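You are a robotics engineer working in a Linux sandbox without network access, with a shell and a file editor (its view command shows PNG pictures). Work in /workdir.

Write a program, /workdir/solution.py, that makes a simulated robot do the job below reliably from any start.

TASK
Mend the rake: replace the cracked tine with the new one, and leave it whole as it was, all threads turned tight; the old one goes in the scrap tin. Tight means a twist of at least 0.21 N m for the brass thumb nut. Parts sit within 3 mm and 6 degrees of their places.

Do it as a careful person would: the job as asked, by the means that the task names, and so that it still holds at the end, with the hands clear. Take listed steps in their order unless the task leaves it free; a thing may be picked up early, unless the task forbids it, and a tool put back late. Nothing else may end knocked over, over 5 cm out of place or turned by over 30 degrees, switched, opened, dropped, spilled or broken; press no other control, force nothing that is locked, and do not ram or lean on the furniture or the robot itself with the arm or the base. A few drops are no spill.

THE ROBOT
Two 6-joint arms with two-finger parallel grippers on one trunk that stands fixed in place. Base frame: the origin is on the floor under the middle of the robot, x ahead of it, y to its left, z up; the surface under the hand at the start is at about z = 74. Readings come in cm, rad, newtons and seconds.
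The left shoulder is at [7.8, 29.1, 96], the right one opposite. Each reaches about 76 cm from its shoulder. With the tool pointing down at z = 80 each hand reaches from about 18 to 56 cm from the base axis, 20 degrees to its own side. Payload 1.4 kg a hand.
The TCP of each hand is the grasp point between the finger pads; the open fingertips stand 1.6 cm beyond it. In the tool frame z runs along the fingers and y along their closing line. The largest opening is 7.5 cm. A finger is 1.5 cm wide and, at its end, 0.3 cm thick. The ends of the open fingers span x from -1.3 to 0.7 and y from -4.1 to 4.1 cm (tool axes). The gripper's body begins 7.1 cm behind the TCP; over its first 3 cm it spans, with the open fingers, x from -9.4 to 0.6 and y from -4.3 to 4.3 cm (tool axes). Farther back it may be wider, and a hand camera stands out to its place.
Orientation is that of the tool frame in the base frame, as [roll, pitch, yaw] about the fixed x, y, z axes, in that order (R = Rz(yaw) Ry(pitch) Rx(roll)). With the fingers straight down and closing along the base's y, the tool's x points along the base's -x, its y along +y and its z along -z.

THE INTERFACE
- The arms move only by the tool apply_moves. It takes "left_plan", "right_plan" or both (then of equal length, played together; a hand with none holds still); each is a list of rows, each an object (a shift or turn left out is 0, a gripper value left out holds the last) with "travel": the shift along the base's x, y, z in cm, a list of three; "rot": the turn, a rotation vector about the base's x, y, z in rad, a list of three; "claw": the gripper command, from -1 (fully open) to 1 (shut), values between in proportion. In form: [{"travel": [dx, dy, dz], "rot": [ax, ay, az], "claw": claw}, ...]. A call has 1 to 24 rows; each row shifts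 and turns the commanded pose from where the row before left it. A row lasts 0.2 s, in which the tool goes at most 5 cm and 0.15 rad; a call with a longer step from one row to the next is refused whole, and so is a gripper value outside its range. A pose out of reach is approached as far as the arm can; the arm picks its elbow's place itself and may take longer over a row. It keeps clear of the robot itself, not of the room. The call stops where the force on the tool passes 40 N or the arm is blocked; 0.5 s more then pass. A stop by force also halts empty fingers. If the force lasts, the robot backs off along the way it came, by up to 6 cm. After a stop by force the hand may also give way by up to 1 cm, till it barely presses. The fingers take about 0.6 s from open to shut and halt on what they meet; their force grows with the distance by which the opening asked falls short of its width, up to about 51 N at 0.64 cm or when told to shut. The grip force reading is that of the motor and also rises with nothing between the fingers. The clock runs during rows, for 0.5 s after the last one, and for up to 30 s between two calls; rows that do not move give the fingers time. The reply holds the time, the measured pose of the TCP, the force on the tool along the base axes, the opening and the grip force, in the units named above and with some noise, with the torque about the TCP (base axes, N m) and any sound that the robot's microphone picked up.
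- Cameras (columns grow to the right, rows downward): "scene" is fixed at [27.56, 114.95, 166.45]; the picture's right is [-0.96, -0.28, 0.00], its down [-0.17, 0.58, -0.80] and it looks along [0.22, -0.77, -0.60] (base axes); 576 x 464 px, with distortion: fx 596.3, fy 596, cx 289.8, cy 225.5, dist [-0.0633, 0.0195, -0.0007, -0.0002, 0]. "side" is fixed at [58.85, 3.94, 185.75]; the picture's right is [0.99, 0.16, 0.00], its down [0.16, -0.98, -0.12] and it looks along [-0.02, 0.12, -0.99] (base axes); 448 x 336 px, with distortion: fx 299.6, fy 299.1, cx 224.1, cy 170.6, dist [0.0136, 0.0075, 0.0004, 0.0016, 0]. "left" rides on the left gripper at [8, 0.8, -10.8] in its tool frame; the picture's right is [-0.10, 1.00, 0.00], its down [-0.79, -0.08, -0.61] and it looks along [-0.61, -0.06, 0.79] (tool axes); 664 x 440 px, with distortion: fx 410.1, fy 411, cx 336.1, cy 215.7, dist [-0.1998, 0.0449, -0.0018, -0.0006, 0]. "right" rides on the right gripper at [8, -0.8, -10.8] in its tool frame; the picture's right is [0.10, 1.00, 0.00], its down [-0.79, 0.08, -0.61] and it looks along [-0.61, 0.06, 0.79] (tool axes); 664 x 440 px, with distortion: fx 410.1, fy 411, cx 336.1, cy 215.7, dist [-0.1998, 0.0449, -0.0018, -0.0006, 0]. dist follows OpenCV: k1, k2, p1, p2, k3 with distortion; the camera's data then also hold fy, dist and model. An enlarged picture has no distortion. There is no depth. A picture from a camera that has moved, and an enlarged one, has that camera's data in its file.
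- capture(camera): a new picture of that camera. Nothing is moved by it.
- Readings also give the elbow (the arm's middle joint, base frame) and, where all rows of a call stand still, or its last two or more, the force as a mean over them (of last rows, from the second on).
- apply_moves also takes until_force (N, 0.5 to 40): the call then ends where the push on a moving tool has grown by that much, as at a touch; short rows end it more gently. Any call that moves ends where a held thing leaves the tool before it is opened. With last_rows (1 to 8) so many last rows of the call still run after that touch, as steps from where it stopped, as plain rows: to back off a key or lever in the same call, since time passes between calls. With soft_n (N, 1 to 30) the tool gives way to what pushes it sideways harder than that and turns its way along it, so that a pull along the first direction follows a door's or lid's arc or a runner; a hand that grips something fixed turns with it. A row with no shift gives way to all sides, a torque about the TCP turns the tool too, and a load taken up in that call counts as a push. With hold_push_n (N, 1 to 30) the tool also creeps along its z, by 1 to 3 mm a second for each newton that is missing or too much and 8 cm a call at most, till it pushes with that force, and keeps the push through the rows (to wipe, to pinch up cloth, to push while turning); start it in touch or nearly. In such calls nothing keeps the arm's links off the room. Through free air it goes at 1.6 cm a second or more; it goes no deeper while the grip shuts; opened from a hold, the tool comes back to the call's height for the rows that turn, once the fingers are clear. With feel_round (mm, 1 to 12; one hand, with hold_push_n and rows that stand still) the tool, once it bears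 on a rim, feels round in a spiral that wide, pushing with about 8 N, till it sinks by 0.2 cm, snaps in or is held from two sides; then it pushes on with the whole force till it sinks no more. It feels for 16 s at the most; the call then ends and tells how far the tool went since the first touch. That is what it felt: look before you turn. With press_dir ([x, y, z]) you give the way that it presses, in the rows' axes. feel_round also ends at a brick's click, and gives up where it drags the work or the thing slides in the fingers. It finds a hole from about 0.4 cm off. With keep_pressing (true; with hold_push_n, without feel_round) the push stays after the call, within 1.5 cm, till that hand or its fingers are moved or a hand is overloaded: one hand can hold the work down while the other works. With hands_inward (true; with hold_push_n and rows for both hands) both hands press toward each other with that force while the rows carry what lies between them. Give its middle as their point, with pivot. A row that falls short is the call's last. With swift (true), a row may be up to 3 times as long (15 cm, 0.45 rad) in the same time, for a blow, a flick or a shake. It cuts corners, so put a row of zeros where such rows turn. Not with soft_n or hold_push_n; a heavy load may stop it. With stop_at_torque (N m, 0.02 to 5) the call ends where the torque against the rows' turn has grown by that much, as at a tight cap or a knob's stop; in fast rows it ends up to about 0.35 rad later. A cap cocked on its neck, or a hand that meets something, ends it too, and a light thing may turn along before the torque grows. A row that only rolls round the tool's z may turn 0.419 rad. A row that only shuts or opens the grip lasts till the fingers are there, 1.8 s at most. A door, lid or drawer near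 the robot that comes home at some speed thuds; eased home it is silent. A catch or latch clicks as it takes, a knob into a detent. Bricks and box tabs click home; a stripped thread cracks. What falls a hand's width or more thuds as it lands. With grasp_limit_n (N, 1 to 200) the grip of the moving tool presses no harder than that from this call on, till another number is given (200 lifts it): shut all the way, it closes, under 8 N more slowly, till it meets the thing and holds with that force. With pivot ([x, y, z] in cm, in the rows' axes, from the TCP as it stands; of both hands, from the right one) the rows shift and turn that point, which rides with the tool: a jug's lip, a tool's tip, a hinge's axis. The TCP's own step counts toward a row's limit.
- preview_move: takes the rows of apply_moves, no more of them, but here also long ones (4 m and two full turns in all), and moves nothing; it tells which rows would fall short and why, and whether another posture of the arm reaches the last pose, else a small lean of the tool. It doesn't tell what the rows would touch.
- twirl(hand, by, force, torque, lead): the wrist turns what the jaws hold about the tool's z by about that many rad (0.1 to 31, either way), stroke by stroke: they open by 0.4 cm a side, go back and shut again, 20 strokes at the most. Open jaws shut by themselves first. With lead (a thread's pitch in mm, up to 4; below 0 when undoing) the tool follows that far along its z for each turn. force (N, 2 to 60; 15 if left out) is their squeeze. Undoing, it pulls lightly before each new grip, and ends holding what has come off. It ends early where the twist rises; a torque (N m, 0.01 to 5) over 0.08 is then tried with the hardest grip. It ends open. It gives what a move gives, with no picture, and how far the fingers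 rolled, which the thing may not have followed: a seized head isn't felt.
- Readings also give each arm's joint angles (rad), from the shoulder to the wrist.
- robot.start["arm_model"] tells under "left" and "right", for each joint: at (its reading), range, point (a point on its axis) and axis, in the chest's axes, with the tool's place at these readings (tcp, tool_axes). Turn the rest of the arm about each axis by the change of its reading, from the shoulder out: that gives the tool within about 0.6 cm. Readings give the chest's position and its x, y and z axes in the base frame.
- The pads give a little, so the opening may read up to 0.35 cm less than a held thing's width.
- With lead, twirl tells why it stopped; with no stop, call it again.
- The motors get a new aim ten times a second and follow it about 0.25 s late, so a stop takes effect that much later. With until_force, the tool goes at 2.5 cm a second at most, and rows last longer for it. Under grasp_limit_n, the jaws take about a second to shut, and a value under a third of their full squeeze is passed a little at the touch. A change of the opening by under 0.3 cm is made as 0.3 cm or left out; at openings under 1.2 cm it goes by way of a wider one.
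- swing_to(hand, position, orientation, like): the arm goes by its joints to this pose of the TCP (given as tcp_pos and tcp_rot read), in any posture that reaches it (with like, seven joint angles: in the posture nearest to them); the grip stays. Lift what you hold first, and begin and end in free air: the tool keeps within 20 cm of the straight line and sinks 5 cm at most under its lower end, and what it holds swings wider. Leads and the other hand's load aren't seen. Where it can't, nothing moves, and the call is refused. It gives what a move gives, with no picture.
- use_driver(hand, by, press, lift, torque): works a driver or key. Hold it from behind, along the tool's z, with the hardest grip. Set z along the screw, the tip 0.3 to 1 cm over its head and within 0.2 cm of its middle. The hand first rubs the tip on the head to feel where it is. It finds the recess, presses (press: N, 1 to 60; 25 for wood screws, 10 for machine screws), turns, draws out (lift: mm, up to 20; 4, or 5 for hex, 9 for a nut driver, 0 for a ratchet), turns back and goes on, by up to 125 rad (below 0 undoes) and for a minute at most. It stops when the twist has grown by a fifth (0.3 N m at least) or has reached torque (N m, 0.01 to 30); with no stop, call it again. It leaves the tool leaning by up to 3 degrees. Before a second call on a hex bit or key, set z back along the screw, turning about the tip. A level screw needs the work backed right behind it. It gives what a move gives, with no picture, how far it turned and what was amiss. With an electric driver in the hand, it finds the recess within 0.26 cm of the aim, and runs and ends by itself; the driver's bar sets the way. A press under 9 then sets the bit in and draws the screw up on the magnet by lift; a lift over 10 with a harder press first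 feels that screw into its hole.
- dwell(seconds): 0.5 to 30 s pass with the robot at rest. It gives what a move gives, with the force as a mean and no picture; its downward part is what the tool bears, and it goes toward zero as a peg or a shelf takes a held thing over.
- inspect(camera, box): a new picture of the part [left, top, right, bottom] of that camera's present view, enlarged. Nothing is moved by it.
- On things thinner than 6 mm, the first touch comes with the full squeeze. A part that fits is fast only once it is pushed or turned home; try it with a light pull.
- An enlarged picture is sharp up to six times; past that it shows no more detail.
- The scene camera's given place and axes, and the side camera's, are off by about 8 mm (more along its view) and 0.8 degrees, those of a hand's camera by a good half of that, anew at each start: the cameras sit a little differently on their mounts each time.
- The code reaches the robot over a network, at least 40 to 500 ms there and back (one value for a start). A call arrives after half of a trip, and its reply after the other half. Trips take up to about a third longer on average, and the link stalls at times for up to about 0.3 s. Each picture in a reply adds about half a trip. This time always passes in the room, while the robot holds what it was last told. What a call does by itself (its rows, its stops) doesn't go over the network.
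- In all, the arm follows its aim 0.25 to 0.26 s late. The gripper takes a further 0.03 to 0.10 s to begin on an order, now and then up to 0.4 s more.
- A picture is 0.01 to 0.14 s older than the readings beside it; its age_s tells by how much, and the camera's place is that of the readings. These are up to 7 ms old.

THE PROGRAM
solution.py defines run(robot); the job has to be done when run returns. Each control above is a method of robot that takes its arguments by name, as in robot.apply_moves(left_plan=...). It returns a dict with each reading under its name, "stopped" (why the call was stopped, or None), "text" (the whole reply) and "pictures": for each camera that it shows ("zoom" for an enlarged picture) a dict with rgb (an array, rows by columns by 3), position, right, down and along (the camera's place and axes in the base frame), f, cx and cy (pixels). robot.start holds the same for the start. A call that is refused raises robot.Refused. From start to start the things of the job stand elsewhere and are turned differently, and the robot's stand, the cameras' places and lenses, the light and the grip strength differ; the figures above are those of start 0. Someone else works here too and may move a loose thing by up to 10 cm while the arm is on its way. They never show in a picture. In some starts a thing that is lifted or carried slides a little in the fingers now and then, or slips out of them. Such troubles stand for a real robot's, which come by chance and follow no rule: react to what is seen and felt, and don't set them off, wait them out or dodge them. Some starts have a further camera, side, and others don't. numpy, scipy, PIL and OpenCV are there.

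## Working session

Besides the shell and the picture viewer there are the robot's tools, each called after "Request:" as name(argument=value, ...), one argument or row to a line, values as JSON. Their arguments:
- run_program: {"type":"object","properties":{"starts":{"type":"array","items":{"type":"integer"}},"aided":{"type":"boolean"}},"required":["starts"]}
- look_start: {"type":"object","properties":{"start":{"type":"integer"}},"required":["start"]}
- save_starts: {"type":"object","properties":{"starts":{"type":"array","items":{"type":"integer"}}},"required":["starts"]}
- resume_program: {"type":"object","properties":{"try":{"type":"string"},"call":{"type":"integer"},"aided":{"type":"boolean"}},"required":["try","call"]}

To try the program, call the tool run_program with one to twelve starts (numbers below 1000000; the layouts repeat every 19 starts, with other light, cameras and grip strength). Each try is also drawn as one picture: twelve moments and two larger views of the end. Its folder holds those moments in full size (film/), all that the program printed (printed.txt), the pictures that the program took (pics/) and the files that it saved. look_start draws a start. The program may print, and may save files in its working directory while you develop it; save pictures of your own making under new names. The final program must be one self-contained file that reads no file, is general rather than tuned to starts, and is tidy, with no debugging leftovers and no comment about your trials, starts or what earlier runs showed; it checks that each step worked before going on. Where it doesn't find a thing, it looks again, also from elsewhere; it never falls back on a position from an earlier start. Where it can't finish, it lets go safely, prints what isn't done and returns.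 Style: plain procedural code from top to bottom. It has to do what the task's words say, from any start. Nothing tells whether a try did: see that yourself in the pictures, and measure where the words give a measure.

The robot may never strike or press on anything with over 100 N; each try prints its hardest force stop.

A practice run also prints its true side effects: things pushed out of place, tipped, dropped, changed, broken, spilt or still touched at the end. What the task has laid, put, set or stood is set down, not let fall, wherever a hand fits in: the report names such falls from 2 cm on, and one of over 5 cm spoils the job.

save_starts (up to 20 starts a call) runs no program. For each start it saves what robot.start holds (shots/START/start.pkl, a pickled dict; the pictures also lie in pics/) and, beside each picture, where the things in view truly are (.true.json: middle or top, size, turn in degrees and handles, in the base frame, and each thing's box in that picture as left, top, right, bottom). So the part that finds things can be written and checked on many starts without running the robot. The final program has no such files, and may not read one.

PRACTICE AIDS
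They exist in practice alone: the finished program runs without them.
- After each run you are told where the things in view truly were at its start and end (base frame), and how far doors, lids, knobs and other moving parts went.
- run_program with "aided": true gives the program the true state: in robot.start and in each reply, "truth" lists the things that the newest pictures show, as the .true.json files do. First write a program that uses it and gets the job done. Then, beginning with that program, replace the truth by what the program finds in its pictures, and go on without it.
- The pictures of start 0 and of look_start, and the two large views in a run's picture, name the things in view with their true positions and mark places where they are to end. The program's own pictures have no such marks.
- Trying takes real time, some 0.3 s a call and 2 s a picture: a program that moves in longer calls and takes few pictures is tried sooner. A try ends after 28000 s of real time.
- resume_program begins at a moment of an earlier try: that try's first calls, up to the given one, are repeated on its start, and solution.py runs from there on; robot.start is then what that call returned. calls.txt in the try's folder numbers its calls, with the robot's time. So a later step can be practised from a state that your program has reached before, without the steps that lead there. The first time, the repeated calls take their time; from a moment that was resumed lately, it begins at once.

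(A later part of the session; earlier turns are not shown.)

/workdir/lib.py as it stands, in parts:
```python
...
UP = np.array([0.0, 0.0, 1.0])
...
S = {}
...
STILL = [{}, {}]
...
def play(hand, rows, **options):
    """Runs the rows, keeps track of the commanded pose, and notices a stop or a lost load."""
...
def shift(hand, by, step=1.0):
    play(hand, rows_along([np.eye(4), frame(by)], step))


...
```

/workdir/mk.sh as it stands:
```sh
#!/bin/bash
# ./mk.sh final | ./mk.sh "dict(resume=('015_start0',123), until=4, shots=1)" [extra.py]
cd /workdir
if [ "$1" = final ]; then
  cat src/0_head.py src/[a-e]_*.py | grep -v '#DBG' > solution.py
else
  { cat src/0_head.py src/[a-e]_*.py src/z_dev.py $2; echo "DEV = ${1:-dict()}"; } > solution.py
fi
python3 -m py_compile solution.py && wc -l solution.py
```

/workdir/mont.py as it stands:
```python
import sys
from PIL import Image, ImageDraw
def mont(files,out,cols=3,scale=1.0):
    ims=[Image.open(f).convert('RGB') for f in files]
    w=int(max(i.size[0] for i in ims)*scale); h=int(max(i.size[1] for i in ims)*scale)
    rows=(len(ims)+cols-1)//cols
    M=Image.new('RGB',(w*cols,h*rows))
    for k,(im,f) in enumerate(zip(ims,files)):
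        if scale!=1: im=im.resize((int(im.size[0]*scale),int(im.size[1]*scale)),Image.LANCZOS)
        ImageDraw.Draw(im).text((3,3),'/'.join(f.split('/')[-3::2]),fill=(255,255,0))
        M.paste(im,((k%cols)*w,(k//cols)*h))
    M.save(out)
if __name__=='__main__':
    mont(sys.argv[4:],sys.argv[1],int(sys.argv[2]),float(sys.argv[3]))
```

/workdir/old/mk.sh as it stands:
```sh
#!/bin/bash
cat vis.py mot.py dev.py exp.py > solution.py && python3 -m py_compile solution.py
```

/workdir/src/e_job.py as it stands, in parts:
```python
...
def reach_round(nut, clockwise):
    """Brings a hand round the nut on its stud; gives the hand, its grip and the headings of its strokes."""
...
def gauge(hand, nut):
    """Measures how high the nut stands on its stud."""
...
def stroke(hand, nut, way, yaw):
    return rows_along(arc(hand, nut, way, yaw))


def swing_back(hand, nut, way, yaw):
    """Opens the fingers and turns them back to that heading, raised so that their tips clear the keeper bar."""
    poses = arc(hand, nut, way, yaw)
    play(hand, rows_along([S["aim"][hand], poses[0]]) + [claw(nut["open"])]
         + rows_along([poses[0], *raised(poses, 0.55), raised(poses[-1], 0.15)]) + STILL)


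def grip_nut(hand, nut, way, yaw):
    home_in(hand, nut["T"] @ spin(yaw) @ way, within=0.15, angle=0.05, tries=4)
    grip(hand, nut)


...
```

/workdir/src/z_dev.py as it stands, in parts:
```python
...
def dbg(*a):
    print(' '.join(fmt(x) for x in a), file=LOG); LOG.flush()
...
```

View /workdir/v/a.jpg

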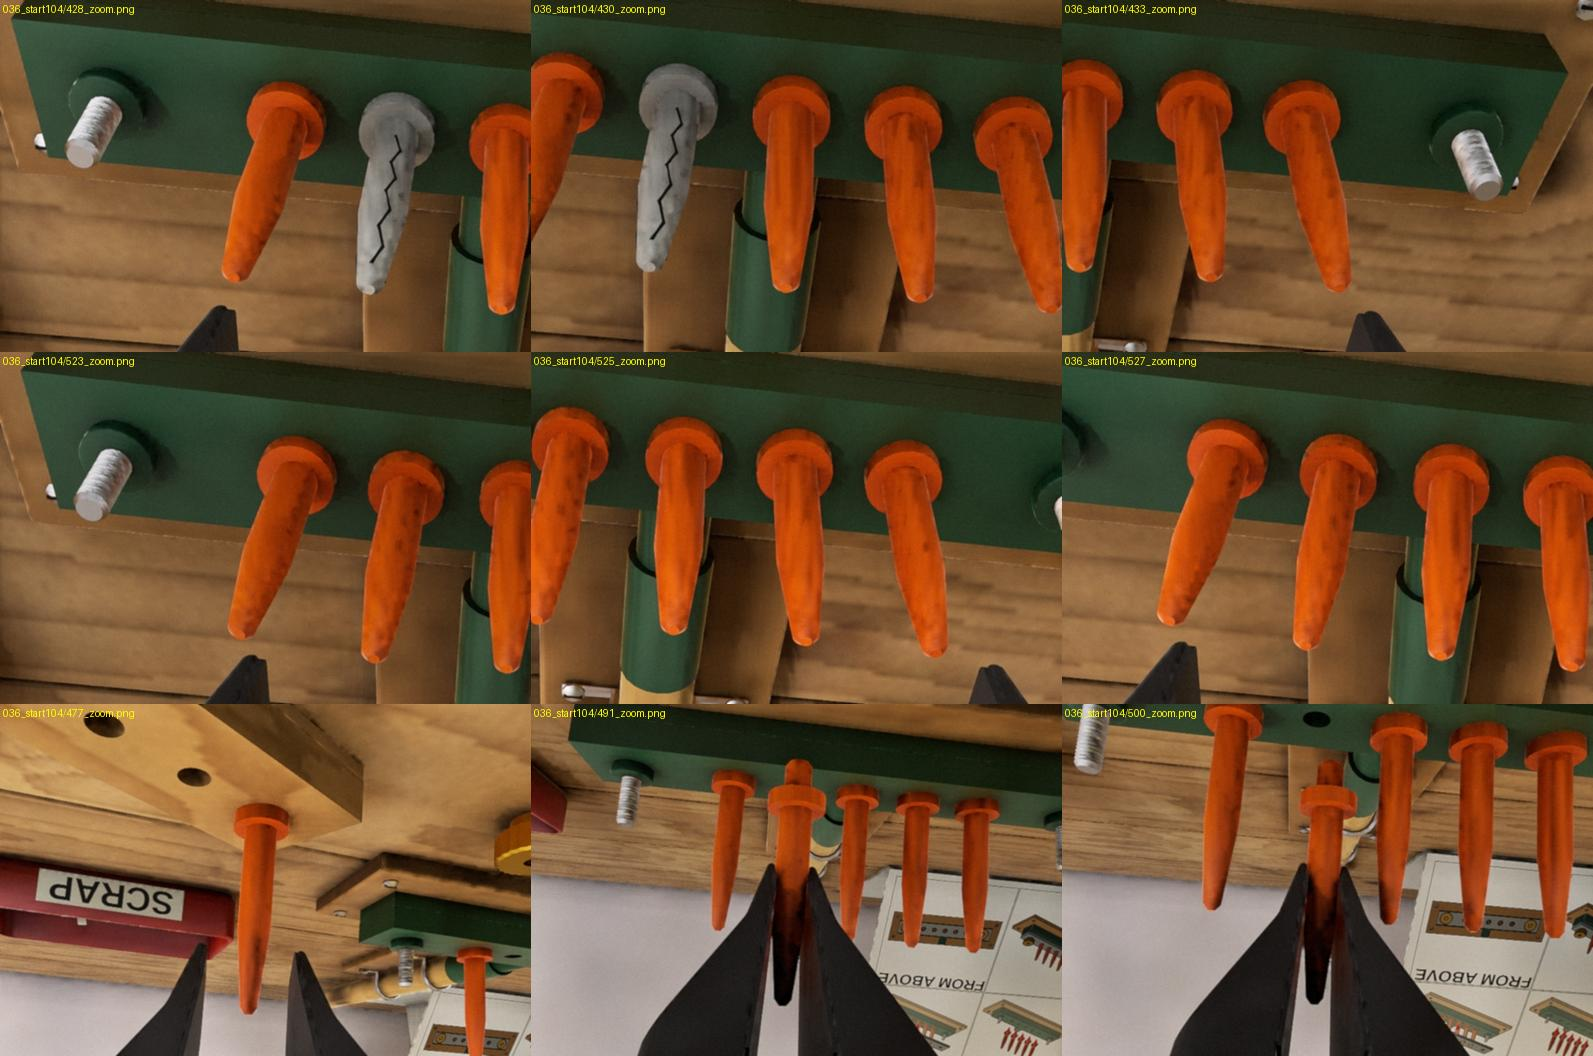

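```bash
cd /workdir && P=runs/036_start104/pics; python3 mont.py v/a.jpg 6 0.4 $P/{612_zoom,623_zoom,636_zoom,646_zoom,653_zoom,671_left,672_zoom,676_zoom,792_zoom,800_zoom,808_right,809_zoom,823_right,824_zoom,829_right,830_zoom,852_right,855_zoom,867_right,868_zoom,872_right,873_zoom,876_right,877_zoom,891_right,892_zoom,897_right,898_zoom,908_zoom,925_right,926_zoom,931_zoom,1054_zoom,1060_right,1061_zoom,1064_zoom}.png; ls runs/036_start102/pics | grep png | sort -n | sed 's/.png//' | tr '\n' ' '; echo; echo; ls runs/036_start101/pics | grep png | sort -n | sed 's/.png//' | tr '\n' ' '
```

```text
000_left 000_right 000_scene 000_side 001_right 002_scene 007_zoom 008_left 010_zoom 011_left 014_zoom 015_left 020_zoom 021_right 022_side 026_zoom 027_left 030_zoom 031_left 034_zoom 035_left 039_zoom 040_right 043_right 049_zoom 050_left 054_zoom 055_right 058_right 059_right 061_right 062_zoom 063_right 065_right 066_scene 072_left 073_zoom 080_right 084_right 085_zoom 096_right 097_zoom 115_right 116_zoom 137_right 138_zoom 157_right 158_zoom 178_right 179_zoom 205_zoom 218_right 219_zoom 225_left 228_left 229_zoom 233_left 234_zoom 250_left 251_zoom 271_left 272_zoom 293_left 294_zoom 313_left 314_zoom 340_left 341_zoom 347_zoom 360_left 361_zoom 366_left 370_left 371_left 387_left 400_left 401_left 406_right 407_zoom 408_zoom 409_zoom 410_zoom 411_zoom 415_right 416_zoom 425_zoom 428_zoom 442_right 443_zoom 450_zoom 452_zoom 459_right 460_zoom 474_right 475_zoom 480_right 481_zoom 498_right 499_zoom 502_right 503_zoom 504_zoom 505_zoom 506_zoom 507_zoom 512_left 513_left 529_left 530_zoom 532_left 537_left 538_left 547_left 561_left 562_left 566_right 567_zoom 568_zoom 569_zoom 570_zoom 571_zoom 576_left 577_left 592_left 593_left 602_left 603_left 642_left 643_left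 648_left 649_zoom 659_left 660_zoom 670_left 671_zoom 689_zoom 697_zoom 708_zoom 715_zoom 738_left 739_zoom 742_left 743_zoom 747_left 748_zoom 760_left 761_zoom 778_left 779_zoom 793_left 794_zoom 809_left 810_zoom 823_left 824_zoom 838_left 839_zoom 852_left 853_zoom 866_left 867_zoom 874_right 875_zoom 886_right 887_zoom 893_right 894_zoom 907_right 908_zoom 911_right 912_zoom 920_right 921_zoom 933_right 934_zoom 948_right 949_zoom 964_right 965_zoom 978_right 979_zoom 995_right 996_zoom 1010_right 1011_zoom 1020_right 1021_zoom 1029_right 1030_zoom 1036_right 1037_zoom 1038_zoom 1039_zoom 1045_zoom 1047_zoom 

000_left 000_right 000_scene 000_side 001_right 008_zoom 009_left 014_zoom 015_right 018_right 019_right 020_scene 023_right 024_zoom 025_right 026_right 028_right 029_zoom 032_right 036_right 037_zoom 042_right 043_zoom 064_right 065_zoom 088_right 089_zoom 112_right 113_zoom 134_right 135_zoom 163_zoom 177_right 178_zoom 184_left 187_left 188_zoom 194_left 195_zoom 212_left 213_zoom 233_left 234_zoom 251_left 252_zoom 270_left 271_zoom 298_left 299_zoom 307_zoom 321_left 322_zoom 326_left 331_left 332_left 357_left 370_left 371_left 377_right 378_zoom 379_zoom 380_zoom 381_zoom 382_zoom 385_right 386_zoom 405_zoom 408_zoom 420_right 421_zoom 425_zoom 427_zoom 432_right 433_zoom 446_right 447_zoom 453_right 454_zoom 474_right 475_zoom 478_right 479_zoom 480_zoom 481_zoom 482_zoom 483_zoom 488_left 489_left 509_left 510_left 518_left 519_left 553_left 554_left 560_left 561_zoom 571_left 572_zoom 575_left 576_zoom 598_left 599_zoom 603_left 604_zoom 608_left 609_zoom 621_left 622_zoom 640_left 641_zoom 655_left 656_zoom 669_left 670_zoom 684_left 685_zoom 699_left 700_zoom 709_left 710_zoom 723_left 724_zoom 731_right 732_zoom 745_right 746_zoom 751_right 752_zoom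 767_right 768_zoom 771_right 772_zoom 776_right 777_zoom 790_right 791_zoom 805_right 806_zoom 820_right 821_zoom 834_right 835_zoom 849_right 850_zoom 863_right 864_zoom 873_right 874_zoom 889_right 890_zoom 895_right 896_zoom 897_zoom 898_zoom 900_zoom 902_zoom 
```

View /workdir/v/a.jpg

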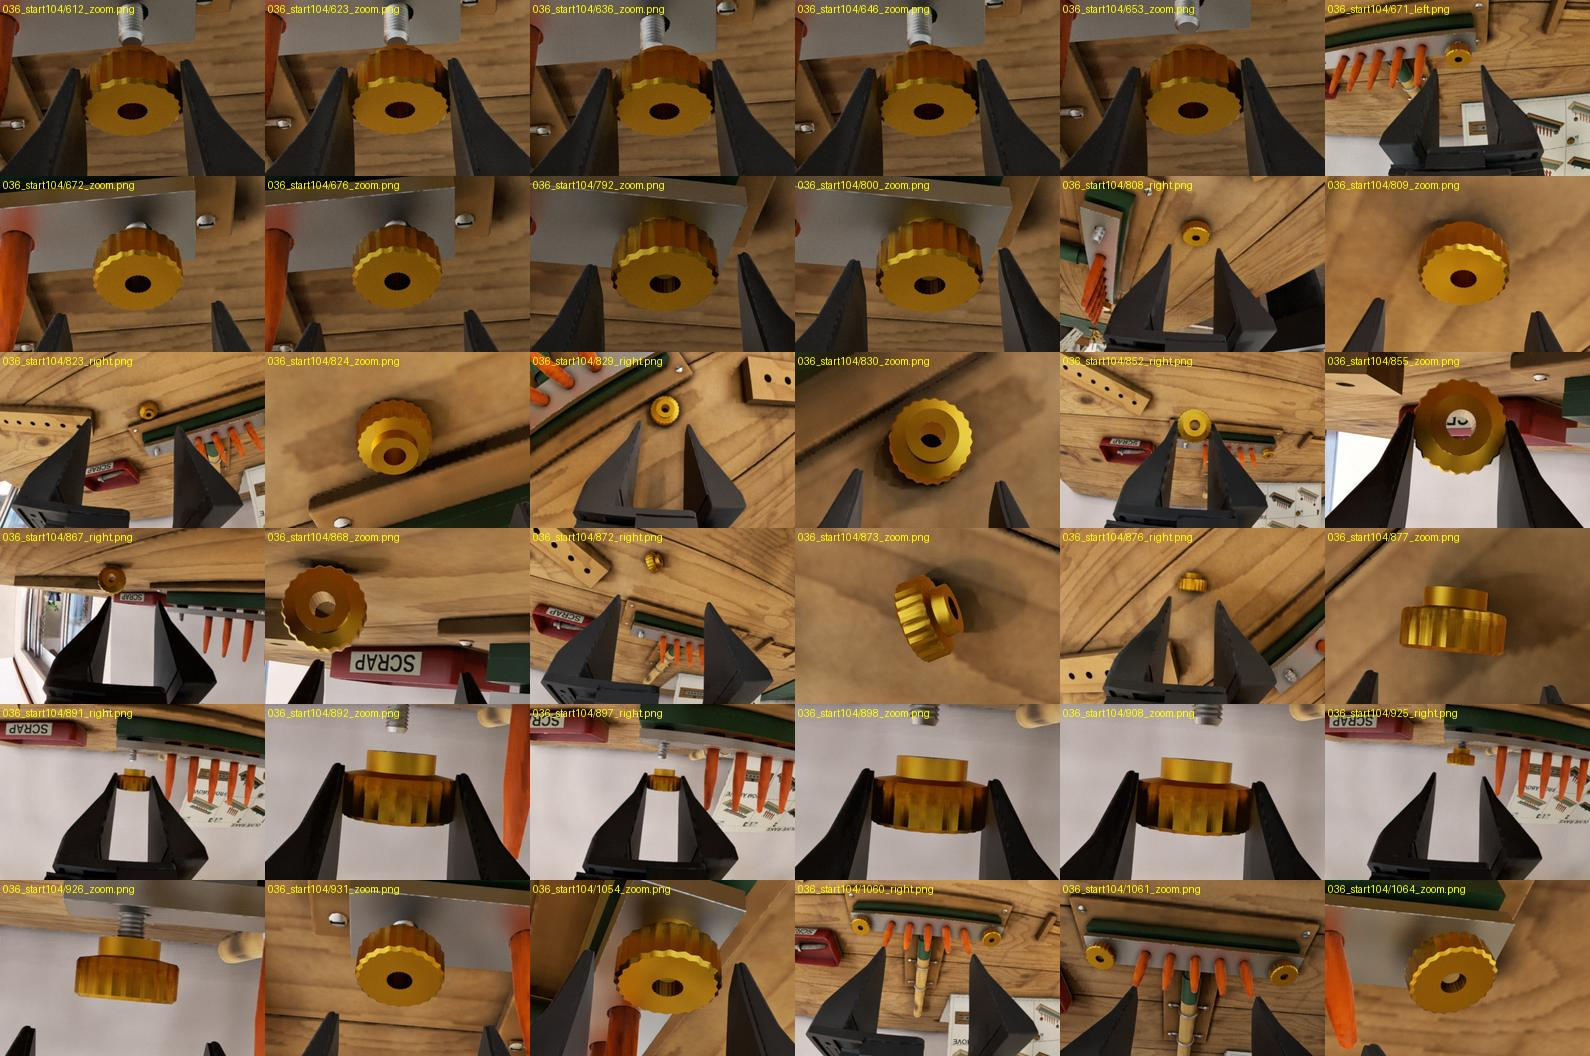

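```bash
cd /workdir && cat > x_probe.py <<'E'


def probe(tag, nut):
    hand, way, yaws = reach_round(nut, clockwise=False)
    swing_back(hand, nut, way, yaws[0]); grip_nut(hand, nut, way, yaws[0])
    out = []
    for yaw in np.arange(yaws[0], yaws[-1], 3)[1:]:
        out.append(play(hand, stroke(hand, nut, way, yaw) + 2 * STILL)[hand + '_torque'][2])
    dbg('PROBE', tag, nut['name'], 'grip %.0f N' % S['now'][hand + '_finger_force'], np.array(out))
    swing_back(hand, nut, way, yaws[-1]); gauge(hand, nut); shift(hand, 3 * UP)
_survey, _check = survey, check_result
def survey():
    _survey()
    for nut in S['nuts']: probe('before', nut)
def check_result():
    _check()
    for nut in S['nuts']: probe('after', nut)
E
./mk.sh "dict(shots=0)" x_probe.py
```

```text
1866 solution.py
```

Request:
run_program(
  starts=[207,208,209,210,212,213],
  aided=true,
)

```text
start 207: the program ran to its end; ended at 1994 s after 1124 calls; force stops 0; side effects: none; picture: runs/037_start207/film.png
truly, at the start (base frame, cm): tine middle [49.5, 10.6, 79.8], turned -90.0 degrees; tine middle [49.5, 7.8, 79.8], turned -90.0 degrees; tine middle [49.5, 5.0, 79.8], turned -90.0 degrees; tine middle [35.6, -14.9, 78.8], turned -75.0 degrees; tine middle [49.5, -0.6, 79.8], turned -90.0 degrees; keeper bar middle [49.5, 5.0, 77.9], turned -90.0 degrees; brass thumb nut middle [49.5, 15.0, 79.1], turned -90.0 degrees; brass thumb nut middle [49.5, -5.0, 79.1], turned -90.0 degrees; cracked tine middle [49.5, 2.2, 79.8], turned -90.0 degrees; rake scrap top [58.5, -21.0, 74.4], turned -90.0 degrees; tine block middle [37.5, -22.1, 75.0], turned -75.0 degrees; bar rest middle [48.5, 35.0, 74.7], turned -90.0 degrees; scrap tin middle [58.5, -21.0, 75.5],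 turned -90.0 degrees
truly, at the end (base frame, cm): tine middle [49.5, 10.6, 79.8], turned -88.0 degrees; tine middle [49.5, 7.8, 79.8], turned -88.0 degrees; tine middle [49.5, 5.0, 79.8], turned -88.0 degrees; tine middle [49.5, 2.2, 79.8], turned -131.0 degrees; tine middle [49.5, -0.6, 79.8], turned -87.0 degrees; keeper bar middle [49.4, 5.1, 77.9], turned -90.0 degrees; brass thumb nut middle [49.5, 15.0, 79.2], turned 79.0 degrees; brass thumb nut middle [49.5, -5.0, 79.2], turned 29.0 degrees; cracked tine middle [58.3, -22.0, 75.1], turned 169.0 degrees; rake scrap top [58.5, -20.9, 74.4], turned -90.0 degrees; tine block middle [37.5, -22.1, 75.0], turned -75.0 degrees; bar rest middle [48.5, 35.0, 74.7], turned -90.0 degrees; scrap tin middle [58.5, -20.9, 75.5], turned -90.0 degrees

start 208: the program ran to its end; ended at 2349 s after 1135 calls; force stops 0; side effects: none; picture: runs/037_start208/film.png
truly, at the start (base frame, cm): tine middle [49.5, 10.6, 79.8], turned -90.0 degrees; tine middle [49.5, 7.8, 79.8], turned -90.0 degrees; tine middle [49.5, 5.0, 79.8], turned -90.0 degrees; tine middle [46.3, -15.2, 78.8], turned -123.0 degrees; tine middle [49.5, -0.6, 79.8], turned -90.0 degrees; keeper bar middle [49.5, 5.0, 77.9], turned -90.0 degrees; brass thumb nut middle [49.5, 15.0, 79.1], turned -90.0 degrees; brass thumb nut middle [49.5, -5.0, 79.1], turned -90.0 degrees; cracked tine middle [49.5, 2.2, 79.8], turned -90.0 degrees; rake scrap top [58.5, -21.0, 74.4], turned -90.0 degrees; tine block middle [42.2, -21.5, 75.0], turned -123.0 degrees; bar rest middle [48.5, 35.0, 74.7], turned -90.0 degrees; scrap tin middle [58.5, -21.0, 75.5], turned -90.0 degrees
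truly, at the end (base frame, cm): tine middle [49.5, 10.6, 79.8], turned -90.0 degrees; tine middle [49.5, 7.8, 79.8], turned -90.0 degrees; tine middle [49.5, 5.0, 79.8], turned -90.0 degrees; tine middle [49.5, 2.2, 79.8], turned -140.0 degrees; tine middle [49.5, -0.6, 79.8], turned -90.0 degrees; keeper bar middle [49.5, 5.0, 77.9], turned -90.0 degrees; brass thumb nut middle [49.5, 15.0, 79.2], turned 110.0 degrees; brass thumb nut middle [49.5, -5.0, 79.2], turned -31.0 degrees; cracked tine middle [58.5, -22.2, 75.1], turned 169.0 degrees; rake scrap top [58.5, -21.0, 74.4], turned -90.0 degrees; bar rest middle [48.5, 35.0, 74.7], turned -90.0 degrees; tine block middle [42.2, -21.5, 75.0], turned -123.0 degrees; scrap tin middle [58.5, -21.0, 75.5], turned -90.0 degrees

start 209: the program ran to its end; ended at 1892 s after 1060 calls; force stops 0; side effects: none; picture: runs/037_start209/film.png
truly, at the start (base frame, cm): tine middle [49.5, 10.6, 79.8], turned -90.0 degrees; tine middle [49.5, 7.8, 79.8], turned -90.0 degrees; tine middle [49.5, 5.0, 79.8], turned -90.0 degrees; tine middle [40.9, -12.8, 78.8], turned -108.0 degrees; tine middle [49.5, -0.6, 79.8], turned -90.0 degrees; keeper bar middle [49.5, 5.0, 77.9], turned -90.0 degrees; brass thumb nut middle [49.5, 15.0, 79.1], turned -90.0 degrees; brass thumb nut middle [49.5, -5.0, 79.1], turned -90.0 degrees; cracked tine middle [49.5, 2.2, 79.8], turned -90.0 degrees; rake scrap top [58.5, -21.0, 74.4], turned -90.0 degrees; tine block middle [38.7, -19.9, 75.0], turned -108.0 degrees; bar rest middle [48.5, 35.0, 74.7], turned -90.0 degrees; scrap tin middle [58.5, -21.0, 75.5], turned -90.0 degrees
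truly, at the end (base frame, cm): tine middle [49.5, 10.5, 79.8], turned -89.0 degrees; tine middle [49.5, 7.7, 79.8], turned -89.0 degrees; tine middle [49.5, 4.9, 79.8], turned -89.0 degrees; tine middle [49.5, 2.2, 79.8], turned -105.0 degrees; tine middle [49.5, -0.7, 79.8], turned -89.0 degrees; keeper bar middle [49.5, 4.9, 77.9], turned -90.0 degrees; brass thumb nut middle [49.5, 15.0, 79.2], turned 51.0 degrees; brass thumb nut middle [49.5, -5.0, 79.2], turned 27.0 degrees; cracked tine middle [58.4, -22.1, 75.1], turned 170.0 degrees; rake scrap top [58.5, -21.0, 74.4], turned -90.0 degrees; bar rest middle [48.5, 35.0, 74.7], turned -90.0 degrees; tine block middle [38.6, -19.9, 75.0], turned -107.0 degrees; scrap tin middle [58.5, -21.0, 75.5], turned -90.0 degrees

start 210: the program ran to its end; ended at 1970 s after 1089 calls; force stops 0; side effects: none; picture: runs/037_start210/film.png
truly, at the start (base frame, cm): tine middle [49.5, 10.6, 79.8], turned -90.0 degrees; tine middle [49.5, 7.8, 79.8], turned -90.0 degrees; tine middle [49.5, 5.0, 79.8], turned -90.0 degrees; tine middle [38.9, -9.7, 78.8], turned -79.0 degrees; tine middle [49.5, -0.6, 79.8], turned -90.0 degrees; keeper bar middle [49.5, 5.0, 77.9], turned -90.0 degrees; brass thumb nut middle [49.5, 15.0, 79.1], turned -90.0 degrees; brass thumb nut middle [49.5, -5.0, 79.1], turned -90.0 degrees; cracked tine middle [49.5, 2.2, 79.8], turned -90.0 degrees; rake scrap top [58.5, -21.0, 74.4], turned -90.0 degrees; tine block middle [40.3, -17.1, 75.0], turned -79.0 degrees; bar rest middle [48.5, 35.0, 74.7], turned -90.0 degrees; scrap tin middle [58.5, -21.0, 75.5], turned -90.0 degrees
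truly, at the end (base frame, cm): tine middle [49.5, 10.6, 79.8], turned -87.0 degrees; tine middle [49.5, 7.8, 79.8], turned -88.0 degrees; tine middle [49.5, 5.0, 79.8], turned -88.0 degrees; tine middle [49.5, 2.2, 79.8], turned -105.0 degrees; tine middle [49.5, -0.6, 79.8], turned -89.0 degrees; keeper bar middle [49.5, 5.0, 77.9], turned -90.0 degrees; brass thumb nut middle [49.5, 15.0, 79.2], turned 49.0 degrees; brass thumb nut middle [49.5, -5.0, 79.2], turned -32.0 degrees; cracked tine middle [58.5, -21.7, 75.1], turned 170.0 degrees; rake scrap top [58.5, -21.0, 74.4], turned -90.0 degrees; bar rest middle [48.5, 35.0, 74.7], turned -90.0 degrees; tine block middle [40.2, -17.0, 75.0], turned -79.0 degrees; scrap tin middle [58.5, -21.0, 75.5], turned -90.0 degrees

start 212: the program ran to its end; ended at 1920 s after 1028 calls; force stops 0; side effects: none; picture: runs/037_start212/film.png
truly, at the start (base frame, cm): tine middle [49.5, 10.6, 79.8], turned -90.0 degrees; tine middle [49.5, 7.8, 79.8], turned -90.0 degrees; tine middle [49.5, 5.0, 79.8], turned -90.0 degrees; tine middle [42.1, -14.1, 78.8], turned -85.0 degrees; tine middle [49.5, -0.6, 79.8], turned -90.0 degrees; keeper bar middle [49.5, 5.0, 77.9], turned -90.0 degrees; brass thumb nut middle [49.5, 15.0, 79.1], turned -90.0 degrees; brass thumb nut middle [49.5, -5.0, 79.1], turned -90.0 degrees; cracked tine middle [49.5, 2.2, 79.8], turned -90.0 degrees; rake scrap top [58.5, -21.0, 74.4], turned -90.0 degrees; tine block middle [42.8, -21.5, 75.0], turned -85.0 degrees; bar rest middle [48.5, 35.0, 74.7], turned -90.0 degrees; scrap tin middle [58.5, -21.0, 75.5], turned -90.0 degrees
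truly, at the end (base frame, cm): tine middle [49.5, 10.6, 79.8], turned -89.0 degrees; tine middle [49.5, 7.8, 79.8], turned -89.0 degrees; tine middle [49.5, 5.0, 79.8], turned -89.0 degrees; tine middle [49.5, 2.2, 79.8], turned -79.0 degrees; tine middle [49.5, -0.6, 79.8], turned -89.0 degrees; keeper bar middle [49.4, 5.1, 77.9], turned -90.0 degrees; brass thumb nut middle [49.5, 15.0, 79.2], turned 110.0 degrees; brass thumb nut middle [49.5, -5.0, 79.2], turned -32.0 degrees; cracked tine middle [59.2, -21.8, 75.1], turned 176.0 degrees; rake scrap top [58.5, -21.0, 74.4], turned -90.0 degrees; bar rest middle [48.5, 35.0, 74.7], turned -90.0 degrees; tine block middle [42.7, -21.5, 75.0], turned -84.0 degrees; scrap tin middle [58.5, -21.0, 75.5], turned -90.0 degrees

start 213: the program ran to its end; ended at 2008 s after 1104 calls; force stops 0; side effects: none; picture: runs/037_start213/film.png
truly, at the start (base frame, cm): tine middle [49.5, 10.6, 79.8], turned -90.0 degrees; tine middle [49.5, 7.8, 79.8], turned -90.0 degrees; tine middle [49.5, 5.0, 79.8], turned -90.0 degrees; tine middle [37.2, -11.0, 78.8], turned -68.0 degrees; tine middle [49.5, -0.6, 79.8], turned -90.0 degrees; keeper bar middle [49.5, 5.0, 77.9], turned -90.0 degrees; brass thumb nut middle [49.5, 15.0, 79.1], turned -90.0 degrees; brass thumb nut middle [49.5, -5.0, 79.1], turned -90.0 degrees; cracked tine middle [49.5, 2.2, 79.8], turned -90.0 degrees; rake scrap top [58.5, -21.0, 74.4], turned -90.0 degrees; tine block middle [40.1, -18.0, 75.0], turned -68.0 degrees; bar rest middle [48.5, 35.0, 74.7], turned -90.0 degrees; scrap tin middle [58.5, -21.0, 75.5], turned -90.0 degrees
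truly, at the end (base frame, cm): tine middle [49.5, 10.6, 79.8], turned -89.0 degrees; tine middle [49.5, 7.8, 79.8], turned -89.0 degrees; tine middle [49.5, 5.0, 79.8], turned -90.0 degrees; tine middle [49.5, 2.2, 79.8], turned -100.0 degrees; tine middle [49.5, -0.6, 79.8], turned -90.0 degrees; keeper bar middle [49.5, 5.0, 77.9], turned -90.0 degrees; brass thumb nut middle [49.5, 15.0, 79.2], turned 80.0 degrees; brass thumb nut middle [49.5, -5.0, 79.2], turned -38.0 degrees; cracked tine middle [58.6, -21.6, 75.1], turned 179.0 degrees; rake scrap top [58.5, -21.0, 74.4], turned -90.0 degrees; bar rest middle [48.5, 35.0, 74.7], turned -90.0 degrees; tine block middle [40.1, -18.0, 75.0], turned -68.0 degrees; scrap tin middle [58.5, -21.0, 75.5], turned -90.0 degrees
```

```bash
cd /workdir && ./mk.sh final && cmp solution.py old/solution_036.py && echo "final restored"; for d in runs/037_start*; do echo "== $d"; grep -E "^PROBE|^tight|^TROUBLE" $d/log.txt | cut -c1-230; cat $d/printed.txt; done
```

```text
1686 solution.py
final restored
== runs/037_start207
PROBE before right nut grip 44 N [-0.15 -0.16 -0.10 -0.15 -0.06 -0.05 -0.06 -0.07 -0.08 -0.02 -0.07 -0.09 -0.04 -0.04 -0.05 -0.04 -0.03 -0.03 -0.03 -0.06 -0.05 -0.11 -0.05 -0.01 -0.05 -0.05 -0.06 0.00 -0.07 -0.05 -0.03 -0.08 0.00 
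PROBE before left nut grip 46 N [-0.13 -0.08 -0.08 -0.07 -0.08 -0.08 -0.05 -0.06 -0.03 -0.05 -0.07 -0.09 -0.07 -0.07 -0.04 -0.06 -0.07 -0.01 -0.04 -0.09 -0.05 -0.05 -0.09 -0.02 -0.20 -0.05 -0.08 -0.05 -0.03 -0.02 -0.08 -0.06 -0.03
TROUBLE the keeper bar slipped out of the fingers
tight (0.56) 0.07 {true [49.5, 15.0, 79.1] yaw -35.0 tilt 0 err [0.00 0.00 0.12] tilt 0 age 0}
tight (0.49) 0.00 {true [49.5, -5.0, 79.1] yaw -84.0 tilt 0 err [0.00 0.00 0.05] tilt 0 age 0}
PROBE after right nut grip 53 N [-0.16 -0.25 -0.29 -0.21 -0.23 -0.19 -0.10 -0.09 -0.08 -0.07 -0.06 -0.08 -0.06 -0.04 -0.03 -0.07 -0.07 -0.02 -0.07 -0.04 -0.03 -0.03 -0.06 -0.10 -0.04 -0.04 -0.05 -0.05 -0.03 -0.06 -0.04 -0.04 -0.01
PROBE after left nut grip 43 N [-0.13 -0.10 -0.11 -0.06 -0.09 -0.04 -0.06 -0.07 -0.09 -0.06 -0.07 -0.07 -0.04 -0.04 -0.08 -0.06 -0.10 -0.06 -0.05 -0.06 -0.07 -0.09 -0.10 -0.08 -0.11 -0.07 -0.06 -0.06 -0.08 -0.08 -0.05 -0.05 -0.02 
== runs/037_start208
PROBE before right nut grip 49 N [-0.11 -0.12 -0.13 -0.08 -0.11 -0.07 -0.05 -0.08 -0.03 -0.03 -0.08 -0.10 -0.07 -0.09 -0.04 -0.07 -0.06 -0.06 -0.07 -0.04 -0.10 -0.04 -0.06 -0.10 -0.06 -0.06 -0.03 -0.04 -0.09 -0.05 -0.08 -0.11 -0.0
PROBE before left nut grip 47 N [-0.03 -0.14 -0.09 -0.06 -0.07 -0.04 -0.06 -0.05 -0.05 -0.03 -0.04 -0.07 -0.07 -0.09 -0.01 -0.06 -0.03 -0.08 -0.05 -0.07 -0.06 -0.03 -0.07 -0.09 -0.06 -0.13 0.02 -0.08 -0.04 -0.09 -0.07 -0.10 -0.06 
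tight (0.54) 0.07 {true [49.5, 15.0, 79.1] yaw -5.0 tilt 0 err [0.00 0.00 0.12] tilt 0 age 0}
tight (0.47) 0.00 {true [49.5, -5.0, 79.1] yaw -135.0 tilt 0 err [0.00 0.00 0.05] tilt 0 age 0}
PROBE after right nut grip 46 N [-0.13 -0.20 -0.29 -0.36 -0.33 -0.29 -0.21 -0.17 -0.17 -0.12 -0.08 -0.11 -0.09 -0.08 -0.11 -0.08 -0.07 -0.08 -0.08 -0.05 -0.07 -0.06 -0.10 -0.07 -0.08 -0.08 -0.13 -0.06 -0.11 -0.07 -0.04 -0.02 -0.05
PROBE after left nut grip 47 N [-0.17 -0.12 -0.09 -0.04 -0.04 -0.04 -0.02 -0.05 -0.01 -0.04 -0.07 -0.05 -0.02 -0.03 -0.09 -0.04 -0.07 -0.07 -0.07 -0.03 -0.07 -0.04 -0.03 -0.06 -0.06 -0.06 -0.05 -0.07 -0.05 -0.06 -0.05 -0.04 -0.07 
== runs/037_start209
PROBE before right nut grip 43 N [-0.11 -0.14 -0.10 -0.06 -0.11 -0.08 -0.11 -0.07 -0.10 -0.11 -0.06 -0.06 -0.07 -0.07 -0.06 -0.03 -0.03 -0.05 0.01 -0.07 -0.04 -0.01 -0.04 -0.04 -0.07 -0.08 -0.05 -0.02 -0.08 -0.05 -0.04 -0.02 -0.10
PROBE before left nut grip 42 N [-0.10 -0.08 -0.06 -0.08 -0.09 -0.08 -0.02 -0.03 -0.09 -0.05 -0.03 -0.06 -0.05 -0.06 -0.07 -0.05 -0.08 -0.12 -0.02 -0.09 -0.09 -0.08 -0.05 -0.08 -0.10 -0.06 -0.07 -0.07 -0.04 -0.07 -0.06 -0.08 -0.07
tight (0.47) 0.02 {true [49.5, 15.0, 79.1] yaw -43.0 tilt 0 err [0.00 -0.00 0.07] tilt 0 age 0}
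tight (0.56) 0.00 {true [49.5, -5.0, 79.1] yaw -90.0 tilt 0 err [-0.00 0.00 0.05] tilt 0 age 0}
PROBE after right nut grip 42 N [-0.29 -0.36 -0.30 -0.24 -0.20 -0.17 -0.17 -0.12 -0.14 -0.09 -0.08 -0.07 -0.08 -0.04 -0.06 -0.09 -0.09 -0.05 -0.05 -0.06 -0.08 -0.04 -0.05 -0.05 -0.08 -0.08 -0.06 -0.09 -0.03 -0.04 -0.07 -0.03 -0.07
PROBE after left nut grip 50 N [-0.26 -0.23 -0.24 -0.13 -0.02 -0.21 -0.30 -0.24 -0.22 -0.14 -0.06 -0.07 -0.02 -0.06 0.00 -0.03 -0.08 -0.04 -0.08 -0.03 -0.07 -0.12 -0.05 -0.06 -0.09 -0.06 -0.08 -0.04 -0.05 -0.02 -0.03 -0.04 -0.02 -
== runs/037_start210
PROBE before right nut grip 45 N [-0.18 -0.19 -0.13 -0.13 -0.08 -0.07 -0.08 -0.06 -0.06 -0.10 -0.08 -0.06 -0.09 -0.08 -0.05 -0.07 -0.07 -0.09 -0.07 -0.10 -0.05 -0.03 -0.07 -0.06 -0.04 -0.09 -0.03 -0.05 -0.06 -0.06 -0.01 -0.04 -0.0
PROBE before left nut grip 42 N [-0.10 -0.12 -0.07 -0.10 -0.06 -0.04 -0.03 0.02 -0.04 -0.03 -0.05 -0.10 -0.05 -0.09 -0.03 -0.09 -0.02 -0.07 -0.05 -0.05 -0.07 -0.06 -0.07 -0.09 -0.08 -0.05 -0.06 -0.10 -0.05 -0.02 -0.04 -0.06 -0.05 
tight (0.58) 0.07 {true [49.5, 15.0, 79.1] yaw -42.0 tilt 0 err [0.00 0.00 0.12] tilt 0 age 0}
tight (0.53) 0.00 {true [49.5, -5.0, 79.1] yaw -134.0 tilt 0 err [0.00 -0.00 0.05] tilt 0 age 0}
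PROBE after right nut grip 43 N [-0.03 -0.16 -0.29 -0.39 -0.33 -0.34 -0.20 -0.19 -0.13 -0.15 -0.08 -0.04 -0.05 -0.07 -0.07 -0.04 -0.08 -0.03 -0.05 -0.05 -0.06 -0.06 -0.07 -0.07 -0.07 -0.04 -0.03 -0.06 -0.03 -0.05 -0.02 -0.07 -0.06
PROBE after left nut grip 50 N [-0.15 -0.23 -0.28 -0.21 -0.10 -0.20 -0.29 -0.31 -0.33 -0.25 -0.22 -0.17 -0.17 -0.10 -0.08 -0.10 -0.09 -0.10 -0.05 -0.03 -0.07 -0.07 -0.06 -0.07 -0.05 -0.10 -0.11 -0.12 -0.04 -0.10 -0.04 -0.08 -0.07 
== runs/037_start212
PROBE before right nut grip 44 N [-0.23 -0.15 -0.13 -0.05 -0.08 -0.05 -0.06 -0.07 -0.08 -0.06 -0.08 -0.05 -0.09 -0.06 -0.06 -0.07 -0.09 -0.05 -0.11 -0.05 -0.06 -0.06 -0.06 -0.10 -0.05 -0.10 -0.07 -0.09 -0.06 -0.08 -0.05 -0.04 -0.0
PROBE before left nut grip 42 N [-0.11 -0.19 -0.17 -0.12 -0.06 -0.12 -0.06 0.01 -0.02 -0.06 -0.04 -0.05 -0.06 -0.06 -0.05 -0.08 -0.07 -0.06 -0.06 -0.04 -0.09 -0.06 -0.04 -0.07 -0.04 -0.08 -0.07 -0.07 -0.04 -0.06 -0.06 -0.03 -0.06 
tight (0.47) 0.07 {true [49.5, 15.0, 79.1] yaw -4.0 tilt 0 err [0.00 0.00 0.12] tilt 0 age 0}
tight (0.52) 0.00 {true [49.5, -5.0, 79.1] yaw -136.0 tilt 0 err [-0.00 -0.00 0.05] tilt 0 age 0}
PROBE after right nut grip 42 N [-0.17 -0.25 -0.34 -0.45 -0.42 -0.36 -0.26 -0.24 -0.16 -0.17 -0.12 -0.09 -0.09 -0.05 -0.09 -0.07 -0.07 -0.08 -0.02 -0.05 -0.06 -0.01 -0.03 -0.07 -0.05 -0.06 -0.06 -0.06 -0.06 -0.04 -0.02 -0.06 -0.07
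PROBE after left nut grip 42 N [-0.08 -0.11 -0.07 -0.11 -0.07 -0.06 -0.02 -0.05 -0.03 -0.03 -0.04 -0.02 -0.04 0.00 -0.13 -0.03 -0.03 -0.03 -0.06 -0.06 -0.03 -0.11 -0.02 -0.05 -0.04 -0.07 -0.05 -0.06 -0.05 -0.05 -0.03 -0.07 -0.06 -
== runs/037_start213
PROBE before right nut grip 48 N [-0.18 -0.19 -0.14 -0.10 -0.09 -0.05 -0.07 -0.05 -0.05 -0.08 -0.10 -0.04 -0.10 -0.06 -0.07 -0.03 -0.03 -0.05 -0.05 -0.10 -0.09 -0.07 -0.08 -0.10 -0.07 -0.09 -0.09 -0.06 -0.04 -0.06 -0.10 -0.10 -0.0
PROBE before left nut grip 48 N [-0.14 -0.09 -0.11 -0.07 -0.02 -0.03 -0.02 -0.03 -0.04 -0.04 -0.02 -0.06 -0.05 -0.05 -0.05 -0.07 -0.07 -0.10 -0.05 -0.06 -0.06 -0.03 -0.07 -0.03 -0.05 -0.08 -0.05 -0.04 -0.08 -0.09 -0.03 -0.07 0.02 
tight (0.48) 0.08 {true [49.5, 15.0, 79.1] yaw -31.0 tilt 0 err [-0.00 0.00 0.13] tilt 0 age 0}
tight (0.47) 0.00 {true [49.5, -5.0, 79.1] yaw -135.0 tilt 0 err [0.00 0.00 0.05] tilt 0 age 0}
PROBE after right nut grip 47 N [-0.23 -0.26 -0.20 -0.19 -0.29 -0.38 -0.37 -0.33 -0.28 -0.18 -0.17 -0.11 -0.11 -0.08 -0.06 -0.05 -0.06 -0.09 -0.08 -0.08 -0.08 -0.07 -0.05 -0.07 -0.08 -0.03 -0.05 -0.09 -0.04 -0.05 -0.09 -0.06 -0.10
PROBE after left nut grip 48 N [-0.16 -0.11 -0.15 -0.10 -0.04 -0.07 -0.05 -0.01 -0.07 -0.03 -0.06 -0.04 -0.06 -0.05 -0.02 -0.01 -0.05 -0.08 0.00 -0.03 -0.08 -0.07 -0.05 -0.08 -0.01 -0.05 -0.07 -0.05 -0.02 -0.02 -0.04 -0.07 -0.04 -
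```

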